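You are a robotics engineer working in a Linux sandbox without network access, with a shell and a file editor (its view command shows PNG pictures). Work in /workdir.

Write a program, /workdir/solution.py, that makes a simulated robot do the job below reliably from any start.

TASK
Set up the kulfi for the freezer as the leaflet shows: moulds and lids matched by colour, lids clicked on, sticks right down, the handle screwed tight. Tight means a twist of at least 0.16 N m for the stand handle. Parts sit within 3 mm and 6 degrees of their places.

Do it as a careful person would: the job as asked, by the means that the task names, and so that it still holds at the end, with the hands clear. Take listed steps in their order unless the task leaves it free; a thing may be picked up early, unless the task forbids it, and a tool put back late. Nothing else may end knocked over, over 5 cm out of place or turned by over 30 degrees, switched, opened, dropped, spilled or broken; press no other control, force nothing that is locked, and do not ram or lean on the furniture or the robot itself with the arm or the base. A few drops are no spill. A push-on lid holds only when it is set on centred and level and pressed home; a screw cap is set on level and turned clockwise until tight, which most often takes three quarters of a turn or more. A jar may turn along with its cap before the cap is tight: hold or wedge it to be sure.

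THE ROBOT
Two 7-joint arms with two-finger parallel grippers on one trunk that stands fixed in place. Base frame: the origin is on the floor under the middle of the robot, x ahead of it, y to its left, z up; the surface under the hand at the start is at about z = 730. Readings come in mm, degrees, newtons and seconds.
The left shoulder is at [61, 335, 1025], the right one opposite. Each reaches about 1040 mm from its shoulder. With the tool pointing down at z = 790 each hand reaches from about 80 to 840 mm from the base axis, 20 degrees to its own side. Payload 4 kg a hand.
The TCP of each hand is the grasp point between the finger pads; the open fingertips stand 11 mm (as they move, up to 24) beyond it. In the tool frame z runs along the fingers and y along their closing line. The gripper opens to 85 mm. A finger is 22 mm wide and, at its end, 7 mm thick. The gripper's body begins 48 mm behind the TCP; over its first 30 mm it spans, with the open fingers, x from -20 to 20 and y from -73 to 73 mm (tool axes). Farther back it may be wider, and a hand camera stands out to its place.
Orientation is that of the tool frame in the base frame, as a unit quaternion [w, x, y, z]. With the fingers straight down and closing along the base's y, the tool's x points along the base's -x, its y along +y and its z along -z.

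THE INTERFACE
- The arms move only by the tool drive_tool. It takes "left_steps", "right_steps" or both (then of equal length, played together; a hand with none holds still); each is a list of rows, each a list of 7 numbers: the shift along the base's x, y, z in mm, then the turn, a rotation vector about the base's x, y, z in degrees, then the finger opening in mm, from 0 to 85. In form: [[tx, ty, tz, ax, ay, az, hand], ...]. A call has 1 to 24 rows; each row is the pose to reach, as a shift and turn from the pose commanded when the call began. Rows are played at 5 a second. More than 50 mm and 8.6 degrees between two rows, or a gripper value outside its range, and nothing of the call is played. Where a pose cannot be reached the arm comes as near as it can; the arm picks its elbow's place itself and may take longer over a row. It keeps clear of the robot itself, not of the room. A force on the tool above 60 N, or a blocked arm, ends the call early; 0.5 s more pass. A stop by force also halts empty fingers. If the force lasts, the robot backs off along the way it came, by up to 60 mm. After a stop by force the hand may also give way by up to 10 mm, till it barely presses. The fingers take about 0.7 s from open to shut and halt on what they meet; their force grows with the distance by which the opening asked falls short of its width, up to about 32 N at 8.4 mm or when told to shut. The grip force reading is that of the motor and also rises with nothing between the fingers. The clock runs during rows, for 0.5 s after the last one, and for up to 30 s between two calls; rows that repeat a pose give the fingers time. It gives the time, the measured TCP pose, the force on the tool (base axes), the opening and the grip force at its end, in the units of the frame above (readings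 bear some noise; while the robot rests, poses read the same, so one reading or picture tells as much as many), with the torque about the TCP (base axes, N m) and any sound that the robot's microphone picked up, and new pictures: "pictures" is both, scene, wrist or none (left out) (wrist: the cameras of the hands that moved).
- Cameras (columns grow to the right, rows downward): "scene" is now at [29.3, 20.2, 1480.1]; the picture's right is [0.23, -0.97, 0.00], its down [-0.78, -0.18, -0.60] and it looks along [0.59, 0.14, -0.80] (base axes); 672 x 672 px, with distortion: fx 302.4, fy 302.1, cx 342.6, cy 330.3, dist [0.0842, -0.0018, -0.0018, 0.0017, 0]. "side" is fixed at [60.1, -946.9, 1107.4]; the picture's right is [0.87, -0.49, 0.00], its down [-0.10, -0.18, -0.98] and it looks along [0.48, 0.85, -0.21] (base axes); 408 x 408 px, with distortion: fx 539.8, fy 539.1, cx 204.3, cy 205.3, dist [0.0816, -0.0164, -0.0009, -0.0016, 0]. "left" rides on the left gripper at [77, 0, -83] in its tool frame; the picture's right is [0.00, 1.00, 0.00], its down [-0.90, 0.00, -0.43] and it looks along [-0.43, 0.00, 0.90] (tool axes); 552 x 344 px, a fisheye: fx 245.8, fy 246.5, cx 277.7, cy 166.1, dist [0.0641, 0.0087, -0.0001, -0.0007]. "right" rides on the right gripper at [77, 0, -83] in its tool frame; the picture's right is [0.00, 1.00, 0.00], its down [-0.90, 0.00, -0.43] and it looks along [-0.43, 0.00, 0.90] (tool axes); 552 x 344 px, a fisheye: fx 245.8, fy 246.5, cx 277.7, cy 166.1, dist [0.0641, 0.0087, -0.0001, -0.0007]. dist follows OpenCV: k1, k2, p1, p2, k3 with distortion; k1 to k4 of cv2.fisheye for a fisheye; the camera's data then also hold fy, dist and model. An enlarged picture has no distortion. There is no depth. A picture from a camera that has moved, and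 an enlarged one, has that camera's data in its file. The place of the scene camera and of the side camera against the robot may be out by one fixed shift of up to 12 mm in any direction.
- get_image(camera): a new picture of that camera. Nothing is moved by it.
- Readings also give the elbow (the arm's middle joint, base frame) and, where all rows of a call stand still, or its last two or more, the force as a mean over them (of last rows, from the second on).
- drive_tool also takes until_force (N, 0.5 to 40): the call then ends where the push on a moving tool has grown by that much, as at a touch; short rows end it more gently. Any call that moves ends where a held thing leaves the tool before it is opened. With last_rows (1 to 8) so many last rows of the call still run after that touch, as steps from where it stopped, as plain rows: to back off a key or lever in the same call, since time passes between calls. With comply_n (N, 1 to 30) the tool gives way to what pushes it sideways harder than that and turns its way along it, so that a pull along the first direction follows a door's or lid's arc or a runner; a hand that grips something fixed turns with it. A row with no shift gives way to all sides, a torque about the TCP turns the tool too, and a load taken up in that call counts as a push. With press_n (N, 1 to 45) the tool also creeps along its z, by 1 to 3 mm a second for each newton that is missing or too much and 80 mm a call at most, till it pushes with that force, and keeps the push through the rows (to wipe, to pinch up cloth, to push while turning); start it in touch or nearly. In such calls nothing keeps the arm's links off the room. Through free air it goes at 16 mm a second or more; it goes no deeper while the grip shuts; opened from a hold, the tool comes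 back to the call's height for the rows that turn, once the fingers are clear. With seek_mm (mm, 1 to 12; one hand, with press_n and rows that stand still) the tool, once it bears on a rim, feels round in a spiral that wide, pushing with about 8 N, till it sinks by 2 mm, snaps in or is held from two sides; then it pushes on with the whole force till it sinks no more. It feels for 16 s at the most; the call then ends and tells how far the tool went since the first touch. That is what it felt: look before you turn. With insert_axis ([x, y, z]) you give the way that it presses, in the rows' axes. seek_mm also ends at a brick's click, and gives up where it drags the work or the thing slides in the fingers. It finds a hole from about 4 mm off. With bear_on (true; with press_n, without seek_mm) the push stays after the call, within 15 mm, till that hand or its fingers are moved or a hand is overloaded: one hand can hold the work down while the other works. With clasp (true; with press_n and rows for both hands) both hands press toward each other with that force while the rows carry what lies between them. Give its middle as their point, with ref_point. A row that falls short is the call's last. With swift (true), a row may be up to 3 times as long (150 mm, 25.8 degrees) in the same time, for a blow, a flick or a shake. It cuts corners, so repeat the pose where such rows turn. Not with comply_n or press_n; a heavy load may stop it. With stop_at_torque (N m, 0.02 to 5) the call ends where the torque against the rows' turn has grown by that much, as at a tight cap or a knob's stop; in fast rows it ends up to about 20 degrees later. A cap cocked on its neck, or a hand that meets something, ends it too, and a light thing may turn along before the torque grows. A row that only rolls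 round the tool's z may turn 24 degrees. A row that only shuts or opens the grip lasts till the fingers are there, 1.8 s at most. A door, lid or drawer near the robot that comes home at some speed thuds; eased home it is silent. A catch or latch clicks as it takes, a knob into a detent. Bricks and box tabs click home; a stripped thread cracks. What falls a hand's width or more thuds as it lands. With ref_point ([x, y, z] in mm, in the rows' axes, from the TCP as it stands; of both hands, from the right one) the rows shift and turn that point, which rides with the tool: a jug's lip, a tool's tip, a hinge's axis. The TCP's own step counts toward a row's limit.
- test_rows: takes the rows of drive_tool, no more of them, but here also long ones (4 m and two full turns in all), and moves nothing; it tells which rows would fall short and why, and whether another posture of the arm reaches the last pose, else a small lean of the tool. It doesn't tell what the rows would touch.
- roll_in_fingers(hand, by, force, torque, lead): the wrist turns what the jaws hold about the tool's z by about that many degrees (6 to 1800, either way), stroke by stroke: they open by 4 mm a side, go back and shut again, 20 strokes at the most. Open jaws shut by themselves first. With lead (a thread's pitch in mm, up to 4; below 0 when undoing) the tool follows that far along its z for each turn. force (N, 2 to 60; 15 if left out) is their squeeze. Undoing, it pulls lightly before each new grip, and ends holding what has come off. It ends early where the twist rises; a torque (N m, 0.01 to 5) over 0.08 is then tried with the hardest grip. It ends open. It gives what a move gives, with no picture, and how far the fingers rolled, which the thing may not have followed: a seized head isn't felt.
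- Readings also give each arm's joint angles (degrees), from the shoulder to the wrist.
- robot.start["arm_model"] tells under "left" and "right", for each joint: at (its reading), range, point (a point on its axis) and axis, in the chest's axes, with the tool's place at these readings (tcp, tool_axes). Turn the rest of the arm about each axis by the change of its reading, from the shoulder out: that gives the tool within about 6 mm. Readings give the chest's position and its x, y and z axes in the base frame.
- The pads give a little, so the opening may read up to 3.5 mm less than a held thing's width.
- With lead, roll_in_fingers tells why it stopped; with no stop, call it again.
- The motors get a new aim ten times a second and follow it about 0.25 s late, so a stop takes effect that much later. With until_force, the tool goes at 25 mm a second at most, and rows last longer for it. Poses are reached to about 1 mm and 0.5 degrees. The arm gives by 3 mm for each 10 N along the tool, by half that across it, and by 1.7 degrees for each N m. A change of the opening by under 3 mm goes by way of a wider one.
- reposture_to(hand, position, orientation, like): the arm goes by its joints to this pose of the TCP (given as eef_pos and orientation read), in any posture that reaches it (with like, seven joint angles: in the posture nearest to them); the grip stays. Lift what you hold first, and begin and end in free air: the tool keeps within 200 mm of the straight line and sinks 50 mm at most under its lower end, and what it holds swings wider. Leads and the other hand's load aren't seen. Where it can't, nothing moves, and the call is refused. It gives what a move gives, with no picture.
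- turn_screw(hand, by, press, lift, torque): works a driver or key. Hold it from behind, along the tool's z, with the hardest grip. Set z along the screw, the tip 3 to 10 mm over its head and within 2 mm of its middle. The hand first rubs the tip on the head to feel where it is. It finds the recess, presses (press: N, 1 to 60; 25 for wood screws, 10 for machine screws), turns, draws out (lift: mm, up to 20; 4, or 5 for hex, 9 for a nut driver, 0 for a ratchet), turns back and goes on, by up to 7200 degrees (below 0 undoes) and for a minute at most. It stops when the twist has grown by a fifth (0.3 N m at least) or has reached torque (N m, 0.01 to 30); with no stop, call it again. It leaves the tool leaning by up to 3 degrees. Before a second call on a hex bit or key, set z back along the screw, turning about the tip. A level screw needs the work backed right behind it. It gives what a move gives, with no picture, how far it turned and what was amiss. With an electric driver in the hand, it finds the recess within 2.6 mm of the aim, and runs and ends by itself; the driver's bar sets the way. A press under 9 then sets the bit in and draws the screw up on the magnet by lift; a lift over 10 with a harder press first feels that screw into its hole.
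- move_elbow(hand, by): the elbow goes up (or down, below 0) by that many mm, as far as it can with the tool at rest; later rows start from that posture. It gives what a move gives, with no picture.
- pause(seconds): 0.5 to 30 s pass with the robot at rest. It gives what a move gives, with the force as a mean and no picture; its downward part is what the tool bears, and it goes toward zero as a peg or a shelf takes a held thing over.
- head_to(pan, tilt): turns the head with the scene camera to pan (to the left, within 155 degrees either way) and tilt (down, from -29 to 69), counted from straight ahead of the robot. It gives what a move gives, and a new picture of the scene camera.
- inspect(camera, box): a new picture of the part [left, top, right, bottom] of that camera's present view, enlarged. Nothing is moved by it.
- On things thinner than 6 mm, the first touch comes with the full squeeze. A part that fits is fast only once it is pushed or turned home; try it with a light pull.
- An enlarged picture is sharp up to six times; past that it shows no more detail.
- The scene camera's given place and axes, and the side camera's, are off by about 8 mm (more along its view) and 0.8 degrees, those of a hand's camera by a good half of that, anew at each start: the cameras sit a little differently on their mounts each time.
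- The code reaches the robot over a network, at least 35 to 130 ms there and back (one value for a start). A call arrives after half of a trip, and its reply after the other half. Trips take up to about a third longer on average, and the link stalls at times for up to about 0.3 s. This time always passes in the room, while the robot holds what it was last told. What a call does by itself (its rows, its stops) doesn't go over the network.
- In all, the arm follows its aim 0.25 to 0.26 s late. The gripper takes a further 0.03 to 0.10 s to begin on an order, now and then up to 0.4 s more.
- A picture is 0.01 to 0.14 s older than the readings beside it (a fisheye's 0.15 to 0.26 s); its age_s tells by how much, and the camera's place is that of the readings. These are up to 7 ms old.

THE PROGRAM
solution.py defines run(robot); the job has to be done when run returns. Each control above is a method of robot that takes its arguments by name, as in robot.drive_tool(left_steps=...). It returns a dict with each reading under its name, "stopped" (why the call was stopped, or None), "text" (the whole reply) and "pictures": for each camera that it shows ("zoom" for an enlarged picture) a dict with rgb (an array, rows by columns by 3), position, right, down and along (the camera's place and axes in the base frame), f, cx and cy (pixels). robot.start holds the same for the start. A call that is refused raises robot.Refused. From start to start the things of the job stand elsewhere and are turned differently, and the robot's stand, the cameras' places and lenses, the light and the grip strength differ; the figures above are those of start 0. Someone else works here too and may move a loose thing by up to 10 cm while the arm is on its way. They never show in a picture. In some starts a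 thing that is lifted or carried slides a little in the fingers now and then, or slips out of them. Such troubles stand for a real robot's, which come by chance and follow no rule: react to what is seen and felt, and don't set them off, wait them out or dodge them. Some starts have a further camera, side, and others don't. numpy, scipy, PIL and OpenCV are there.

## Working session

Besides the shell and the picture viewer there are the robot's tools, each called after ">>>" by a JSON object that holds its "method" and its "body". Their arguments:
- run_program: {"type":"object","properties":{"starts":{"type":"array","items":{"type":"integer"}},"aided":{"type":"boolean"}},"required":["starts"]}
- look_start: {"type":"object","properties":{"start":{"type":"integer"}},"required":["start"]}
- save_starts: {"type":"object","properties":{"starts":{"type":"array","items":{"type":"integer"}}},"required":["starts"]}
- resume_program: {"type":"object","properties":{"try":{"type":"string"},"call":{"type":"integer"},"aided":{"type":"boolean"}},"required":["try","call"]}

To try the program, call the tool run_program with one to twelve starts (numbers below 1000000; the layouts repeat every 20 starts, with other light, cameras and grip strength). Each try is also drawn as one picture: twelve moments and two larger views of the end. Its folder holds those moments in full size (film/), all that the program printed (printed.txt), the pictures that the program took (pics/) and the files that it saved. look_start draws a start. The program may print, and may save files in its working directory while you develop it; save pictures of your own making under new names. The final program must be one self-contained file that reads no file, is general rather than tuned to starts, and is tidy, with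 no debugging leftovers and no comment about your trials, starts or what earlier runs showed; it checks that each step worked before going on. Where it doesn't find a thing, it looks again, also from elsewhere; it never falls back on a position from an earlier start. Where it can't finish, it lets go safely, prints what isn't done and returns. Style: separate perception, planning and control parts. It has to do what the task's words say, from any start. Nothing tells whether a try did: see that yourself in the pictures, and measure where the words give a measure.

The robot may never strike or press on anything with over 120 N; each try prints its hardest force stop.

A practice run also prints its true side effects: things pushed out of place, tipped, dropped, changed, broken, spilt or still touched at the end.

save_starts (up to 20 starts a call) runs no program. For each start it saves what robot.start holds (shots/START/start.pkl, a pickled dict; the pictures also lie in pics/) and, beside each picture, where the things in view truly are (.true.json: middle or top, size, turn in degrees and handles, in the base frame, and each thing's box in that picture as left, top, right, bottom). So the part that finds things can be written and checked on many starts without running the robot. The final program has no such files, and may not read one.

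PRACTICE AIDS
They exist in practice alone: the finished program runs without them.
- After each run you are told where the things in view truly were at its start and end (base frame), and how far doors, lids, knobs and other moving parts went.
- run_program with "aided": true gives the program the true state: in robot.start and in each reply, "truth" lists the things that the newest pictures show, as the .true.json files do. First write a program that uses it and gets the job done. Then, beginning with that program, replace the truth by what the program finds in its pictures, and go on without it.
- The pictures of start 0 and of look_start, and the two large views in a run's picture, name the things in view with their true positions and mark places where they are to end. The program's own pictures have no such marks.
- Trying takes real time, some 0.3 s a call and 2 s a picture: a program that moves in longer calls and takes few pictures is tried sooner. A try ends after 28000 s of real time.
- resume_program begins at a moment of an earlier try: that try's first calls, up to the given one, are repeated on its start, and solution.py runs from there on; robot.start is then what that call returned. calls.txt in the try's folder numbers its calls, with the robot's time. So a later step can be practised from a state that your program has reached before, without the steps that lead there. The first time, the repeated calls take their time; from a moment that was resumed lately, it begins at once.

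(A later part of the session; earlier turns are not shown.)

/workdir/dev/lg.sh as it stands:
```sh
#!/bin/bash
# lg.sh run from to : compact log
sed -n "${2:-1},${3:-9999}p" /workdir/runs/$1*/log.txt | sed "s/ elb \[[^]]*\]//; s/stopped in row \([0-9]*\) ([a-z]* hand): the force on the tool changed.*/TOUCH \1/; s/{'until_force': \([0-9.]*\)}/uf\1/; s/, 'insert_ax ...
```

```bash
cd /workdir; W=200 dev/lg.sh 042_start82 985 1075 | grep -v "fit \[.*pink lid"
```

```text
 732.5 drive l 13 -> [ 550.4 -176.1 907.5 -56.2 19.8 0.1] miss [-1.1 1.5 0.6] gap 21.9 F [-0.6 -0.1 0.1] Tz 0.02
 732.5 LOOK 107
 732.5 fit [107] stick(549.0,-175.6,735.3 t2.6 s1.00) moved [-0.9 -0.5 0.1] axis [ 2.1 -1.6]
 732.5 >> grasp left stick(549.0,-175.6,735.3 t2.6 s1.00) -56.23032090082476 20
 735.5 drive l 7 uf6 -> [ 548.8 -176.2 855.7 -56.2 19.8 0. ] miss [ 1.2 -0.5 1.9] gap 21.9 F [ 0.4 -0.4 0.2] Tz -0.02
 736.6 drive l 1 -> [ 548.7 -176. 856.5 -56.2 19.7 0.1] miss [ 0.9 -0.5 0.5] gap 6.1 F [ 0.2 -0.3 0.1] Tz 0.01
 736.6 << grasp 
 736.6 TRUTH call 340 stick(551,-179,834 y-87 t3) stick(555,-250,798 y-87 t3)
 738.4 drive l 6 -> [ 549.3 -176.8 892.5 -56.2 19.8 0.1] miss [ 0.3 0.3 -0.5] gap 6.1 F [-0.4 0.5 -0.2] Tz 0.01
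 738.4 << pick 
 738.4 PUTIN left stick 2 [747. 127. 882. -17. 20. 0.] forced 3
 738.4 >> put_in left 2 [746.6 127.1 882.4 -16.9 20. 0. ]
 738.4 >> sight left 2 [746.6 127.1 882.4 -16.9 20. 0. ]
 738.4 TRUTH call 341 stick(741,132,919 y-48 t1)
 742.9 drive l 19 -> [736.8 132.8 977.4 -17.2 22. 0.3] miss [-2.2 -2.1 1.7] gap 6.1 F [0.4 0. 0.3] Tz -0.02
 742.9 LOOK 108
 742.9 LOOK 109
 742.9 HELD 109 stick(741.5,132.0,856.3 t0.3 s0.35) foot off (tool) [-0. 0. -0.] turn [-0. -0. -0.]
 742.9 fit [108] base(694.2,95.1,730.0 t0.0 s0.98) moved [-0.5 -0.8 0. ] [0.98 1. 0.98 0.92 0.12 0. 0.97] 
 742.9 LOOK 110
 742.9 SEATED 110 lid 2 [-0.5 0.2 -0.2] s0.94
 742.9 SEATSEEN stick 2 [749. 125.5] [737. 133. 977.]
 742.9 >> refind_stand left
 742.9 TRUTH call 345 stick(585,119,1015 y-53 t2)
 747.0 drive l 11 -> [ 581.6 120.4 1073.3 -22.3 20.8 0.1] miss [ 1. -0.1 1.4] gap 6.1 F [-0.2 0.1 -1.1] Tz 0.01
 747.0 LOOK 111
 747.0 fit [111] base(694.9,95.6,730.0 t0.0 s0.99) moved [0.8 0.4 0. ] [0.99 0.98 0.97 0.99 1. 0.97 0.98] 
 747.0 << refind_stand 
 747.0 TRUTH call 347 stick(742,144,919 y-48 t0)
 751.3 drive l 11 -> [737.2 144.9 977.4 -17.1 22.3 0.1] miss [ 2. -0.2 1.7] gap 6.1 F [ 0.9 -0.1 -0.5] Tz 0.02
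 751.3 LOOK 112
 751.3 LOOK 113
 751.3 HELD 113 stick(741.3,145.7,856.3 t1.2 s0.25) foot off (tool) [-1.5 -1.8 -0.6] turn [ 0.9 -0.8 0.3]
 751.3 fit [112] base(694.1,95.3,730.0 t0.0 s0.91) moved [-0.8 -0.2 0. ] [0.91 0.97 1. 0.98 0.08 0. 0.97] 
 751.3 LOOK 114
 751.3 SEATED 114 lid 2 [-0.7 0.1 -0.3] s0.91
 751.3 SEATSEEN stick 2 [748.7 125.5] [737. 145. 977.]
 751.3 >> refind_stand left
 751.3 TRUTH call 351 stick(582,120,1016 y-53 t0)
 755.4 drive l 11 -> [ 577.5 121.8 1074.7 -22.4 22.1 -0.1] miss [ 0.3 0.6 -1.2] gap 6.1 F [ 0.4 -0.5 -0.5] Tz -0.01
 755.4 LOOK 115
 755.4 fit [115] base(695.0,95.5,730.0 t0.0 s0.98) moved [0.9 0.2 0. ] [0.98 1. 0.97 0.99 1. 0.98 0.98] 
 755.4 << refind_stand 
 755.4 TRUTH call 353 stick(735,114,920 y-47 t0)
 759.6 drive l 11 -> [730.4 115.7 978.2 -16.9 22.1 0. ] miss [0.2 0.3 0.9] gap 6.1 F [-0.4 -0.1 0.3] Tz 0.04
 759.6 LOOK 116
 759.6 LOOK 117
 759.6 HELD 117 stick(735.3,114.6,857.1 t0.2 s0.30) foot off (tool) [-0. -0.4 -0. ] turn [ 0.2 -0. 0.1]
 759.6 fit [116] base(694.2,95.6,730.0 t0.0 s0.96) moved [-0.8 0.1 0. ] [0.96 0.98 1. 0.94 0.5 0.96 1. ] 
 759.6 LOOK 118
 759.6 SEATED 118 lid 2 [-0.5 -0.1 -0.2] s0.96
 759.6 SEATSEEN stick 2 [749. 125.7] [730. 116. 978.]
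 759.6 >> refind_stand left
 759.6 TRUTH call 357 stick(581,123,1015 y-53 t1)
 763.7 drive l 11 -> [ 577. 124.9 1073.8 -22.3 21.8 0.1] miss [ 0.9 -2.2 -0.3] gap 6.1 F [-0.3 0.8 -0.1] Tz -0.04
 763.7 LOOK 119
 763.7 fit [119] base(695.1,95.6,730.0 t0.0 s0.98) moved [ 1. -0. 0.] [0.98 1. 0.99 0.99 1. 0.95 0.98] 
 763.7 << refind_stand 
 763.7 TRUTH call 359 stick(750,151,922 y-47 t0)
 767.9 drive l 11 -> [745.3 152.9 981.2 -16.9 22.4 -0.2] miss [-2.9 1.5 -2.1] gap 6.1 F [ 0.2 -0.1 -1.7] Tz 0.02
 767.9 LOOK 120
 767.9 LOOK 121
 767.9 HELD 121 stick(764.0,149.2,861.0 t7.1 s0.38) foot off (tool) [12.7 -1.9 4.3] turn [0.9 6.8 0.4]
 767.9 fit [120] base(694.1,95.4,730.0 t0.0 s0.99) moved [-1.1 -0.2 0. ] [0.99 1. 0.98 1. 0.08 0. 1. ] 
 767.9 LOOK 122
 767.9 SEATED 122 lid 2 [-0.7 -0.2 -0.2] s0.98
 767.9 SEATSEEN stick 2 [748.7 125.5] [745. 153. 981.]
```

```bash
cd /workdir; cat dev/src/50_job.py
```

```text
# ======================================================================================
# Control: the job
# ======================================================================================

SEARCH_AREA = grid(np.arange(450, 1060, 2.5), np.arange(-450, 870, 2.5))
STATIONS = {"left": [(600, 480, 1110, 0, 28, 0), (630, 330, 1090, 0, 8, 0), (600, 160, 1110, 0, 28, 0)],
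            "right": [(630, -250, 1090, 0, 8, 0), (600, -160, 1110, 0, 28, 0), (620, -30, 1080, 0, 8, 0)]}
SIDESTEPS = [(0, 0, 0), (0, 0, 0), (-30, 70, 0), (-30, -70, 0), (-70, 0, -20)]      # to look again
PARKS = {"left": np.array([480, 430, 1060, 0, 0, 0.0]), "right": np.array([480, -430, 1060, 0, 0, 0.0])}
STOPOVERS = {"left": np.array([610, 130, 1030, 0, 10, 0.0]), "right": np.array([610, -130, 1030, 0, 10, 0.0])}
SETTLE = 3                                      # rows at rest before a picture
PATIENCE = 7                                    # mishaps in a row before the job is given up
PITCH = 1.25                                    # of the handle's thread
HOLD_DOWN = 9.0                                 # the push on the handle while it is turned
TIGHT = 0.32                                    # N m, with a good margin over the 0.16 asked for


class Job:
    def __init__(self, robot):
        readings = dict(robot.start)
        self.failures = (Trouble, robot.Refused)
        self.hands = {side: Hand(robot, side, readings) for side in SIDES}
        self.shoulders = {side: hand.shoulder for side, hand in self.hands.items()}
        self.stand = Stand(TABLE * UP, 0.0)
        self.loose = []
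        self.board = self.racks = np.zeros((0, 4))
        self.wall = SEARCH_AREA[..., 1].max()   # its y; it stands to the left
        self.twist = 0.0                        # that the handle has taken, in N m
        self.calibrated = set()
        self.busy_side = SIDES[0]
        self.mishaps = 0                        # since a part was last put in
        self.blocked = []                       # poses of a hand that did not work since then

    # ---- getting about -----------------------------------------------------------------

    def scenery(self, *but):
        return self.stand.frame() + self.stand.contents() + [part for part in self.loose if part not in but]

    def columns(self, *but):
        stud = (*self.stand.middle[:2], 14, TABLE + STUD_TOP)
        return np.r_[columns_of(self.scenery(*but)), [stud], self.board, self.racks]

    def surroundings(self, *but):
        """The columns, and the wall as a very wide one."""
        return np.r_[self.columns(*but), [(OPEN_X, self.wall + 1e5, 1e5, 2 * TABLE)]]

    def travel(self, hand, goal, floor=None, **options):
        """Goes to a pose, over all that was seen and over the floor: things may have been moved."""
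        laden, body = hand.load is not None, hand.body()
        floor = floor or (CARRY if laden else TRANSIT)
        way = plan_way(hand.shoulder, hand.pose, np.array(goal, float), body, self.columns(), floor, laden)
        hand.go(*kept_off(self.wall, way, body), **options)

    def straighten(self, hand, pose):
        """Goes to a pose in free air, and sees that the arm has its usual posture there."""
        try:
            self.travel(hand, pose)
        except Trouble:
            if not hand.wound_up or hand.pose[2] < TRANSIT + 100:
                raise
        if hand.wound_up:
            hand.unwind(pose)

    def park(self, hand):
        if not hand.parked:
            self.straighten(hand, PARKS[hand.side])
            hand.parked = True

    def take_turn(self, side):
        """Gets the other hand out of the way."""
        for hand in self.hands.values():
            if hand.side != side:
                self.park(hand)
        self.busy_side = side
        return self.hands[side]

    # ---- looking round -----------------------------------------------------------------

    def survey(self):
        """Looks at the whole table with both hands and finds everything anew."""
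        views = []
        for side in SIDES:
            hand = self.take_turn(side)
            hand.opening = 85.0
            for station in STATIONS[side]:
                self.travel(hand, shifted(station, SIDESTEPS[self.mishaps % len(SIDESTEPS)]), rest=SETTLE)
                views.append(hand.look())
            if side not in self.calibrated:
                self.calibrate(hand, views)
        places = SEARCH_AREA[:, SEARCH_AREA[0, :, 1] < self.wall]
        find_stand(views, self.stand, places)
        fit_stand(views, self.stand, windows=(5, 3, 2.5))
        self.board = find_board(views, self.stand, places)
        self.racks = find_racks(views, self.stand, places)
        before, self.loose = self.loose, find_standing(views, self.stand, self.board, self.racks, places)
        if self.mishaps:
            for part in self.loose:
                part.stray = all(other.stray or apart(other.foot, part.foot) > 6 for other in before)
            self.find_missing(views, places)

    def find_missing(self, views, places):
        """Looks for the parts of the step at hand that were not clearly seen to stand."""
        kind = self.stand.wants()[0].kind
        wanted = [part for part in self.stand.wants() if part.kind == kind]
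        doubtful = [part for part in self.loose if part.kind == kind and part.stray and part.score < 0.7]
        self.loose = [part for part in self.loose if part not in doubtful]
        missing = Counter(part.name for part in wanted) - Counter(part.name for part in self.loose)
        views = sorted(views, key=lambda view: apart(view.pose, self.stand.middle))
        for name in missing.elements():
            colour = next(part.colour for part in wanted if part.name == name)
            likely = [replace(seat.moved(rise * UP), colour=colour) for seat in wanted for rise in (0, 10)]
            part = find_fallen(views, likely, places, self.scenery(), self.board)
            if part is None:
                spare = [other for other in doubtful if other.name == name and other not in self.loose]
                self.loose += spare[:1]
            else:
                self.loose.append(replace(part, stray=True))

    def look_round(self, hand, centre, radius):
        """Pictures of a ball from three sides."""
        views, target = [], np.r_[centre[:2], TABLE + SEATS["ring"]]
        for distance, lean, spin in ((290, 5, 70), (250, 10, 0), (290, 5, -70)):
            pose = plan_look(hand.shoulder, hand.camera, target, distance, lean, spin)
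            if pose is not None:
                pose[1] -= max(0.0, beyond(self.wall, pose, hand.body()) + 25)
            if pose is not None and clearance(pose, hand.body(), self.columns()) > 15:
                self.travel(hand, pose, rest=SETTLE)
                views.append(hand.look(centre, radius))
        return views

    def calibrate(self, hand, views):
        """Finds how the hand's camera sits on its mount, from the stand seen in several ways."""
        if not self.calibrated:
            find_stand(views, self.stand, SEARCH_AREA)
        views = [view for view in views if view.camera is hand.camera]
        views += self.look_round(hand, self.stand.middle + SEATS["ring"] * UP, 115)
        if not fit_stand(views, self.stand, calibrate=True, windows=(30, 20, 12, 6, 3, 2.5)):
            hand.camera.error = np.zeros(6)
            raise Trouble(f"the {hand.side} camera does not make out the stand")
        if hand.side == "left":
            self.wall = find_wall(views[0], self.stand, SEARCH_AREA)
        self.calibrated.add(hand.side)

    def refind_stand(self, hand):
        """Looks for the stand from higher up, round where it last was."""
        rings = self.stand.middle + SEATS["ring"] * UP
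        lean = int(max(hand.pose[4], 20))
        pose = plan_look(hand.shoulder, hand.camera, rings + 50 * bearing(180), 400, lean, 0)
        self.travel(hand, STATIONS[hand.side][-1] if pose is None else pose, rest=SETTLE)
        view = hand.look(size=300)
        span = np.arange(-220, 221, 2.5)
        find_stand([view], self.stand, grid(rings[0] + span, rings[1] + span))
        fit_stand([view], self.stand)

    def examine(self, part):
        """Looks closely at a part that has moved. Returns it as it is seen to stand or lie."""
        hand = self.take_turn(min(SIDES, key=lambda side: apart(self.shoulders[side], part.middle)))
        hand.opening = 85.0
        views, others = self.look_round(hand, part.middle, 95), self.scenery(part)
        seen = None
        on_table = part.foot[2] < TABLE + 10 and apart(part.foot, self.stand.middle) > 90
        if views and on_table and part.tilt < 10:
            seen = fit_standing(views, part, others)
        if views and (seen is None or seen.score < 0.65):
            span = np.arange(-80, 81, 2.5)
            places = grid(part.middle[0] + span, part.middle[1] + span)
            seen = find_fallen(views, [part], places, others, self.board)
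        if seen is None:
            raise Trouble(f"the {part.name} cannot be made out")
        self.loose.remove(part)
        self.loose.append(replace(seen, stray=True))
        return self.loose[-1]

    # ---- taking a part -----------------------------------------------------------------

    def pick(self, hand, part, yaw, lean):
        """Takes a standing part by its top."""
        others = self.scenery(part)
        hand.opening = GRIPS[part.kind].wide
        self.travel(hand, hover_pose(part, yaw, lean, 48), rest=SETTLE)
        view = hand.look(part.at(0.85 * part.length), 55)
        seen = fit_standing([view], find_near(view, part, others, hidden_below(part), 14), others)
        if seen.score < 0.5 or not has_its_colour([view], seen):
            self.blocked.append(grip_pose(part, yaw, lean))
            raise Trouble(f"the {part.name} is no longer where it was seen")
        self.grasp(hand, seen, yaw, lean)
        self.loose.remove(part)
        if part.kind != "lid":
            hand.go(shifted(hand.aim, (RACK_HEIGHT + 5) * way_out(seen)), step=7)

    def grasp(self, hand, part, yaw, lean):
        pose = grip_pose(part, yaw, lean)
        if hand.follow([hover_pose(part, yaw, lean, 36), pose], step=10, until_force=6):
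            self.blocked.append(pose)
            raise Trouble(f"the {hand.side} hand does not get down to the {part.name}")
        hand.close_on(part, GRIPS[part.kind].height, GRIPS[part.kind].width)

    def pinch(self, way):
        """Takes hold of a fallen part. Returns the hand."""
        hand = self.take_turn(way.side)
        hand.opening = way.opening
        self.blocked.append(way.pose)           # in case that it fails
        self.travel(hand, backed(way.pose, 50))
        hand.go(backed(way.pose, 8), step=10, until_force=5)
        if hand.follow([backed(way.pose, -3 if way.part.kind == "stick" else 0)], step=1.5, until_force=3):
            hand.drive([shifted(hand.pose, 0.5 * UP)] * 2)
        hand.close_on(way.part, way.height, 2 * way.part.radius_at(way.height))
        return hand

    def hand_over(self, giver, taker, lean):
        """Passes a part on, so that the other hand has it by its top."""
        offer, yaw = plan_meeting(giver.side, giver.load, lean)
        self.travel(giver, offer, rest=SETTLE)
        part, grip = giver.held, GRIPS[giver.load.kind]
        taker.opening = grip.wide
        self.travel(taker, hover_pose(part, yaw, lean, 130))
        taker.go(hover_pose(part, yaw, lean, 55), step=25, rest=SETTLE)
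        view = taker.look(part.at(0.7 * part.length), 65)
        axes = tool_axes(giver.pose)
        seen = find_held(view, part, giver.pose[:3] + 15 * axes[:, 2], axes, ())
        self.grasp(taker, seen if seen.score > 0.5 else part, yaw, lean)
        taker.source = None
        giver.set_fingers(giver.gap + 14)
        giver.back_off(90)
        self.take_turn(taker.side)
        self.straighten(taker, STOPOVERS[taker.side])

    def put_back(self, hand):
        """Sets the load down where it was taken from or, at a further try, in the open."""
        home, pose = hand.source or plan_set_down(hand.shoulder, self.stand, hand.load, hand.body(),
                                                  self.surroundings(), self.blocked)
        hand.source = None
        over = home.foot + (RACK_HEIGHT + 6) * UP
        self.travel(hand, placing_pose(hand.shoulder, pose, hand.load, over, home.axis))
        hand.lower(home.foot[2])
        if home.kind != "lid" and home.tilt < 10 and hand.held.foot[2] > home.foot[2] + 20:
            hand.press(6, seek_mm=5)
            hand.lower(home.foot[2])
        if hand.held.foot[2] > home.foot[2] + 20:
            self.blocked.append(pose)
            raise Trouble(f"the {home.name} cannot be set down there")
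        hand.let_go()

    # ---- putting it in -----------------------------------------------------------------

    def measure_load(self, hand, view):
        """Measures how the load sits in the fingers. Returns how far its foot was off."""
        before, height = hand.held, GRIPS[hand.load.kind].height
        if before.kind == "stick":
            slid = before.moved(-find_slide(view, before) * before.axis)
            held = find_tip(hand.look(slid.foot, 48), slid, slid.at(height))
        else:
            guess = squared_up(before, hand.pose, height)
            held = find_held(view, guess, guess.at(height), tool_axes(hand.pose), self.scenery())
        if held.score > (0.3 if before.kind == "stick" else 0.5):
            hand.held = held
        return float(np.linalg.norm(hand.held.foot - before.foot))

    def measure_seat(self, hand, view, slot):
        """The load as it would be when seated, or None if its place does not show."""
        kind = hand.load.kind
        stand_shows = fit_stand([view], self.stand, [hand.held])
        seat = self.stand.seat(kind, slot)
        if kind in ("mould", "handle"):
            return seat if stand_shows else None
        if kind == "stick":
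            view = hand.look((hand.held.foot + seat.at(GRIPS[kind].entry)) / 2, 48)
        mark = find_seated(view, self.stand, STEPS[STEPS.index(kind) - 1], slot, [*self.loose, hand.held])
        least = 0.4 if stand_shows and apart(mark.foot, seat.foot) < 1.5 else 0.6      # two fits agree
        return replace(seat, foot=np.r_[mark.foot[:2], seat.foot[2]]) if mark.score > least else None

    def sight(self, hand, slot, pose):
        """Stops short of the seat to measure both it and the load. Returns the load as seated."""
        kind, grip = hand.load.kind, GRIPS[hand.load.kind]
        aside = 0.0
        for sidestep in (15, -15, 25, -25, 0):
            foot = self.stand.seat(kind, slot).at(grip.entry + 22) - grip.standoff * bearing(pose[3])
            post = placing_pose(hand.shoulder, pose, hand.load, foot + aside * bearing(pose[3] + 90))
            post[2] = max(post[2], clear_height(post, hand.body(), self.columns(), TRANSIT - 15))
            self.travel(hand, post, rest=SETTLE)
            view = hand.look(size=330)
            off = self.measure_load(hand, view)
            seat = self.measure_seat(hand, view, slot)
            if seat is None:
                self.refind_stand(hand)
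                aside = sidestep
            elif off < 4:
                return seat
        self.blocked.append(pose)
        raise Trouble(f"the place for the {hand.load.name} cannot be made out")

    def insert(self, hand, seat, pose, feel):
        """Lowers the load into its seat. Returns whether it got right down."""
        grip = GRIPS[seat.kind]
        entry = seat.at(grip.entry + 4)
        hand.heard_snap = False
        above = placing_pose(hand.shoulder, pose, hand.load, entry)
        self.travel(hand, shifted(above, 18 * UP), floor=TABLE + RACK_HEIGHT, step=25)
        if not hand.follow([above], step=5, until_force=4):
            hand.trim(entry, 1.2 if seat.kind == "mould" else 0.7)

        def proud():
            return hand.held.foot[2] - seat.foot[2]

        touched = hand.lower(seat.foot[2])
        if seat.kind == "lid":
            if touched and not hand.heard_snap:
                hand.press(15, **({"seek_mm": 3} if feel else {}))
            if touched and not hand.heard_snap and proud() < 7:
                hand.press(21)
            return hand.heard_snap
        allowed = 8 if seat.kind == "handle" else 4
        if feel and allowed < proud() < grip.entry + 3:
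            hand.press(9, seek_mm=4)
            touched = hand.lower(seat.foot[2])
        if seat.kind == "stick" and touched and allowed <= proud() < 22:
            hand.press(9)                       # so deep in, only the mould's bottom can stop it
            return True
        return touched and -3.5 < proud() < allowed

    def put_in(self, hand, slot, pose):
        kind = hand.load.kind
        for attempt in range(4):
            seat = self.sight(hand, slot, pose)
            if self.insert(hand, seat, pose, feel=attempt > 1):
                break
        else:
            self.blocked.append(pose)
            raise Trouble(f"the {seat.name} does not go into its place")
        if kind == "handle":
            self.screw(hand)
        hand.let_go()
        if kind == "mould" and not self.stands_upright(hand, slot):
            self.blocked.append(pose)
            raise Trouble(f"the {seat.name} stands askew")
        self.tick_off(kind, slot)

    def tick_off(self, kind, slot):
        self.stand.fill(kind, slot)
        self.mishaps, self.blocked = 0, []

    def stands_upright(self, hand, slot):
        """Whether a mould's foot is in its cup. On the cup's rim, it leans against the ring."""
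        view = hand.look(size=330)
        fit_stand([view], self.stand, [self.stand.seat("mould", slot)])
        mark = find_seated(view, self.stand, "mould", slot, self.loose)
        return mark.score > 0.5 and apart(mark.foot, self.stand.seat("mould", slot).foot) < 4.3

    # ---- the handle --------------------------------------------------------------------

    def screw(self, hand):
        """Turns the handle, which is held on the stud, clockwise in strokes till it is tight.

        The hand presses down while it turns, which keeps the stand from turning along.
        """
        grip, handle = GRIPS["handle"], self.stand.seat("handle", None)
        lean = hand.pose[4]
        level = grip_pose(hand.held, 0, lean)[2]
        ahead, stroke = heading(hand.shoulder, handle.foot), screw_stroke(hand.shoulder, handle, lean)
        first, last = ahead + stroke / 2, ahead - stroke / 2
        turned = 0.0
        while turned < 2700:
            start = hand.pose[3]
            stopped = hand.press(HOLD_DOWN, self.round_knob(hand, last, 8), stop_at_torque=0.22)
            turned += start - hand.pose[3]
            if stopped and self.tighten(hand, last - 25):
                return
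            if hand.pose[3] < last + 15:
                hand.set_fingers(grip.loose)
                goal = at_height(grip_pose(handle, first, lean), level - turned / 360 * PITCH)
                yaws = np.linspace(hand.pose[3], first, 14)[1:]
                hand.drive([at_height(grip_pose(handle, yaw, lean), goal[2]) for yaw in yaws] + [goal],
                           swift=True)
                hand.set_fingers(0)
                hand.held = handle.moved((hand.pose - grip_pose(handle, first, lean))[:3] * UP)
        raise Trouble("the handle does not come tight")

    def round_knob(self, hand, yaw, step):
        """Poses that take the hand round the handle's axis to this yaw."""
        start, axis = hand.aim, hand.held.at(GRIPS["handle"].height)
        count = min(24, int(np.ceil(abs(yaw - start[3]) / step)))
        return [np.r_[axis + turn_by(turn * UP) @ (start[:3] - axis), start[3] + turn, start[4:]]
                for turn in np.linspace(0, yaw - start[3], count + 1)[1:]]

    def tighten(self, hand, limit):
        """Turns on in small steps. Returns whether the twist got to TIGHT."""
        for _ in range(12):
            if hand.pose[3] < limit:
                break
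            hand.press(HOLD_DOWN, self.round_knob(hand, hand.aim[3] - 2.5, 3) * 4)
            self.twist = hand.read("wrist_torque")[2]
            if self.twist > TIGHT:
                return True
        return False

    # ---- the whole ---------------------------------------------------------------------

    def transfer(self, parts):
        """Puts one of these standing parts in. Returns whether there was a way."""
        plan = plan_transfer(self.shoulders, self.stand, parts, self.surroundings, self.busy_side,
                             self.blocked)
        if plan is None:
            return False
        hand = self.take_turn(plan.side)
        self.pick(hand, plan.part, plan.yaw, plan.lean)
        self.put_in(hand, plan.slot, plan.put)
        return True

    def rescue(self, part):
        """Puts a fallen part in, with both hands. Returns whether there was a way."""
        plan = plan_rescue(self.shoulders, self.stand, part, self.surroundings(part), self.blocked)
        if plan is None:
            return False
        way, put = plan
        giver, taker = self.pinch(way), self.hands[put.side]
        self.loose.remove(part)
        giver.go(shifted(giver.aim, 30 * UP), step=7)
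        self.hand_over(giver, taker, put.lean)
        self.put_in(taker, put.slot, put.put)
        return True

    def drag_clear(self, part):
        """Draws a fallen part into the open and lays it down. Returns whether there was a way."""
        plan = plan_drag(self.shoulders, part, self.surroundings(part), self.blocked)
        if plan is None:
            return False
        way, shift = plan
        hand = self.pinch(way)
        hand.follow([shifted(hand.aim, 3 * UP), shifted(hand.aim, 3 * UP + shift)], step=5, until_force=8)
        hand.lower(hand.held.foot[2] - hand.held.lowest + TABLE)
        hand.set_fingers(way.opening)
        return True

    def put_next_in(self):
        """Does one part of the first step that is not done. Parts that have moved come first."""
        kind = self.stand.wants()[0].kind
        parts = [part for part in self.loose if part.kind == kind]
        standing, wedged = [part for part in parts if not part.stray], []
        for part in map(self.examine, [part for part in parts if part.stray]):
            if kind == "mould" and self.stand.slot_under(part) is not None:
                self.loose.remove(part)
                return self.tick_off(kind, self.stand.slot_under(part))
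            if (part.tilt < FALLEN and self.transfer([part])) or self.rescue(part):
                return
            wedged.append(part)
        if standing and self.transfer(standing):
            return
        if any(map(self.drag_clear, wedged)):
            raise Trouble(f"a {kind} lay in too tight a place and was drawn out of it")
        raise Trouble(f"no {kind} can be got at" if parts else f"no {kind} is in sight")

    def clear_hands(self):
        """Sets down what is held and parks both hands, an empty one first."""
        for hand in sorted(self.hands.values(), key=lambda hand: hand.load is not None):
            if hand.load is not None:
                self.put_back(hand)
            elif not hand.parked:
                if hand.opening == 0:
                    hand.set_fingers(min(85.0, hand.gap + 12))
                hand.back_off(40)
            self.park(hand)

    def do_all(self):
        while self.stand.wants() and self.mishaps < PATIENCE:
            try:
                if self.mishaps:
                    self.clear_hands()
                self.survey()
                while self.stand.wants():
                    self.put_next_in()
            except self.failures as trouble:
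                print(f"Mishap: {trouble}")
                self.mishaps += 1
        for _ in range(3):
            try:
                self.clear_hands()
            except self.failures as trouble:
                print(f"Mishap: {trouble}")
        missing = Counter(part.name for part in self.stand.wants())
        if missing:
            print("Not done:", ", ".join(f"{count} x {name}" for name, count in missing.items()))
        else:
            print(f"Done. The handle is tightened to {self.twist:.2f} N m.")


def run(robot):
    Job(robot).do_all()
```

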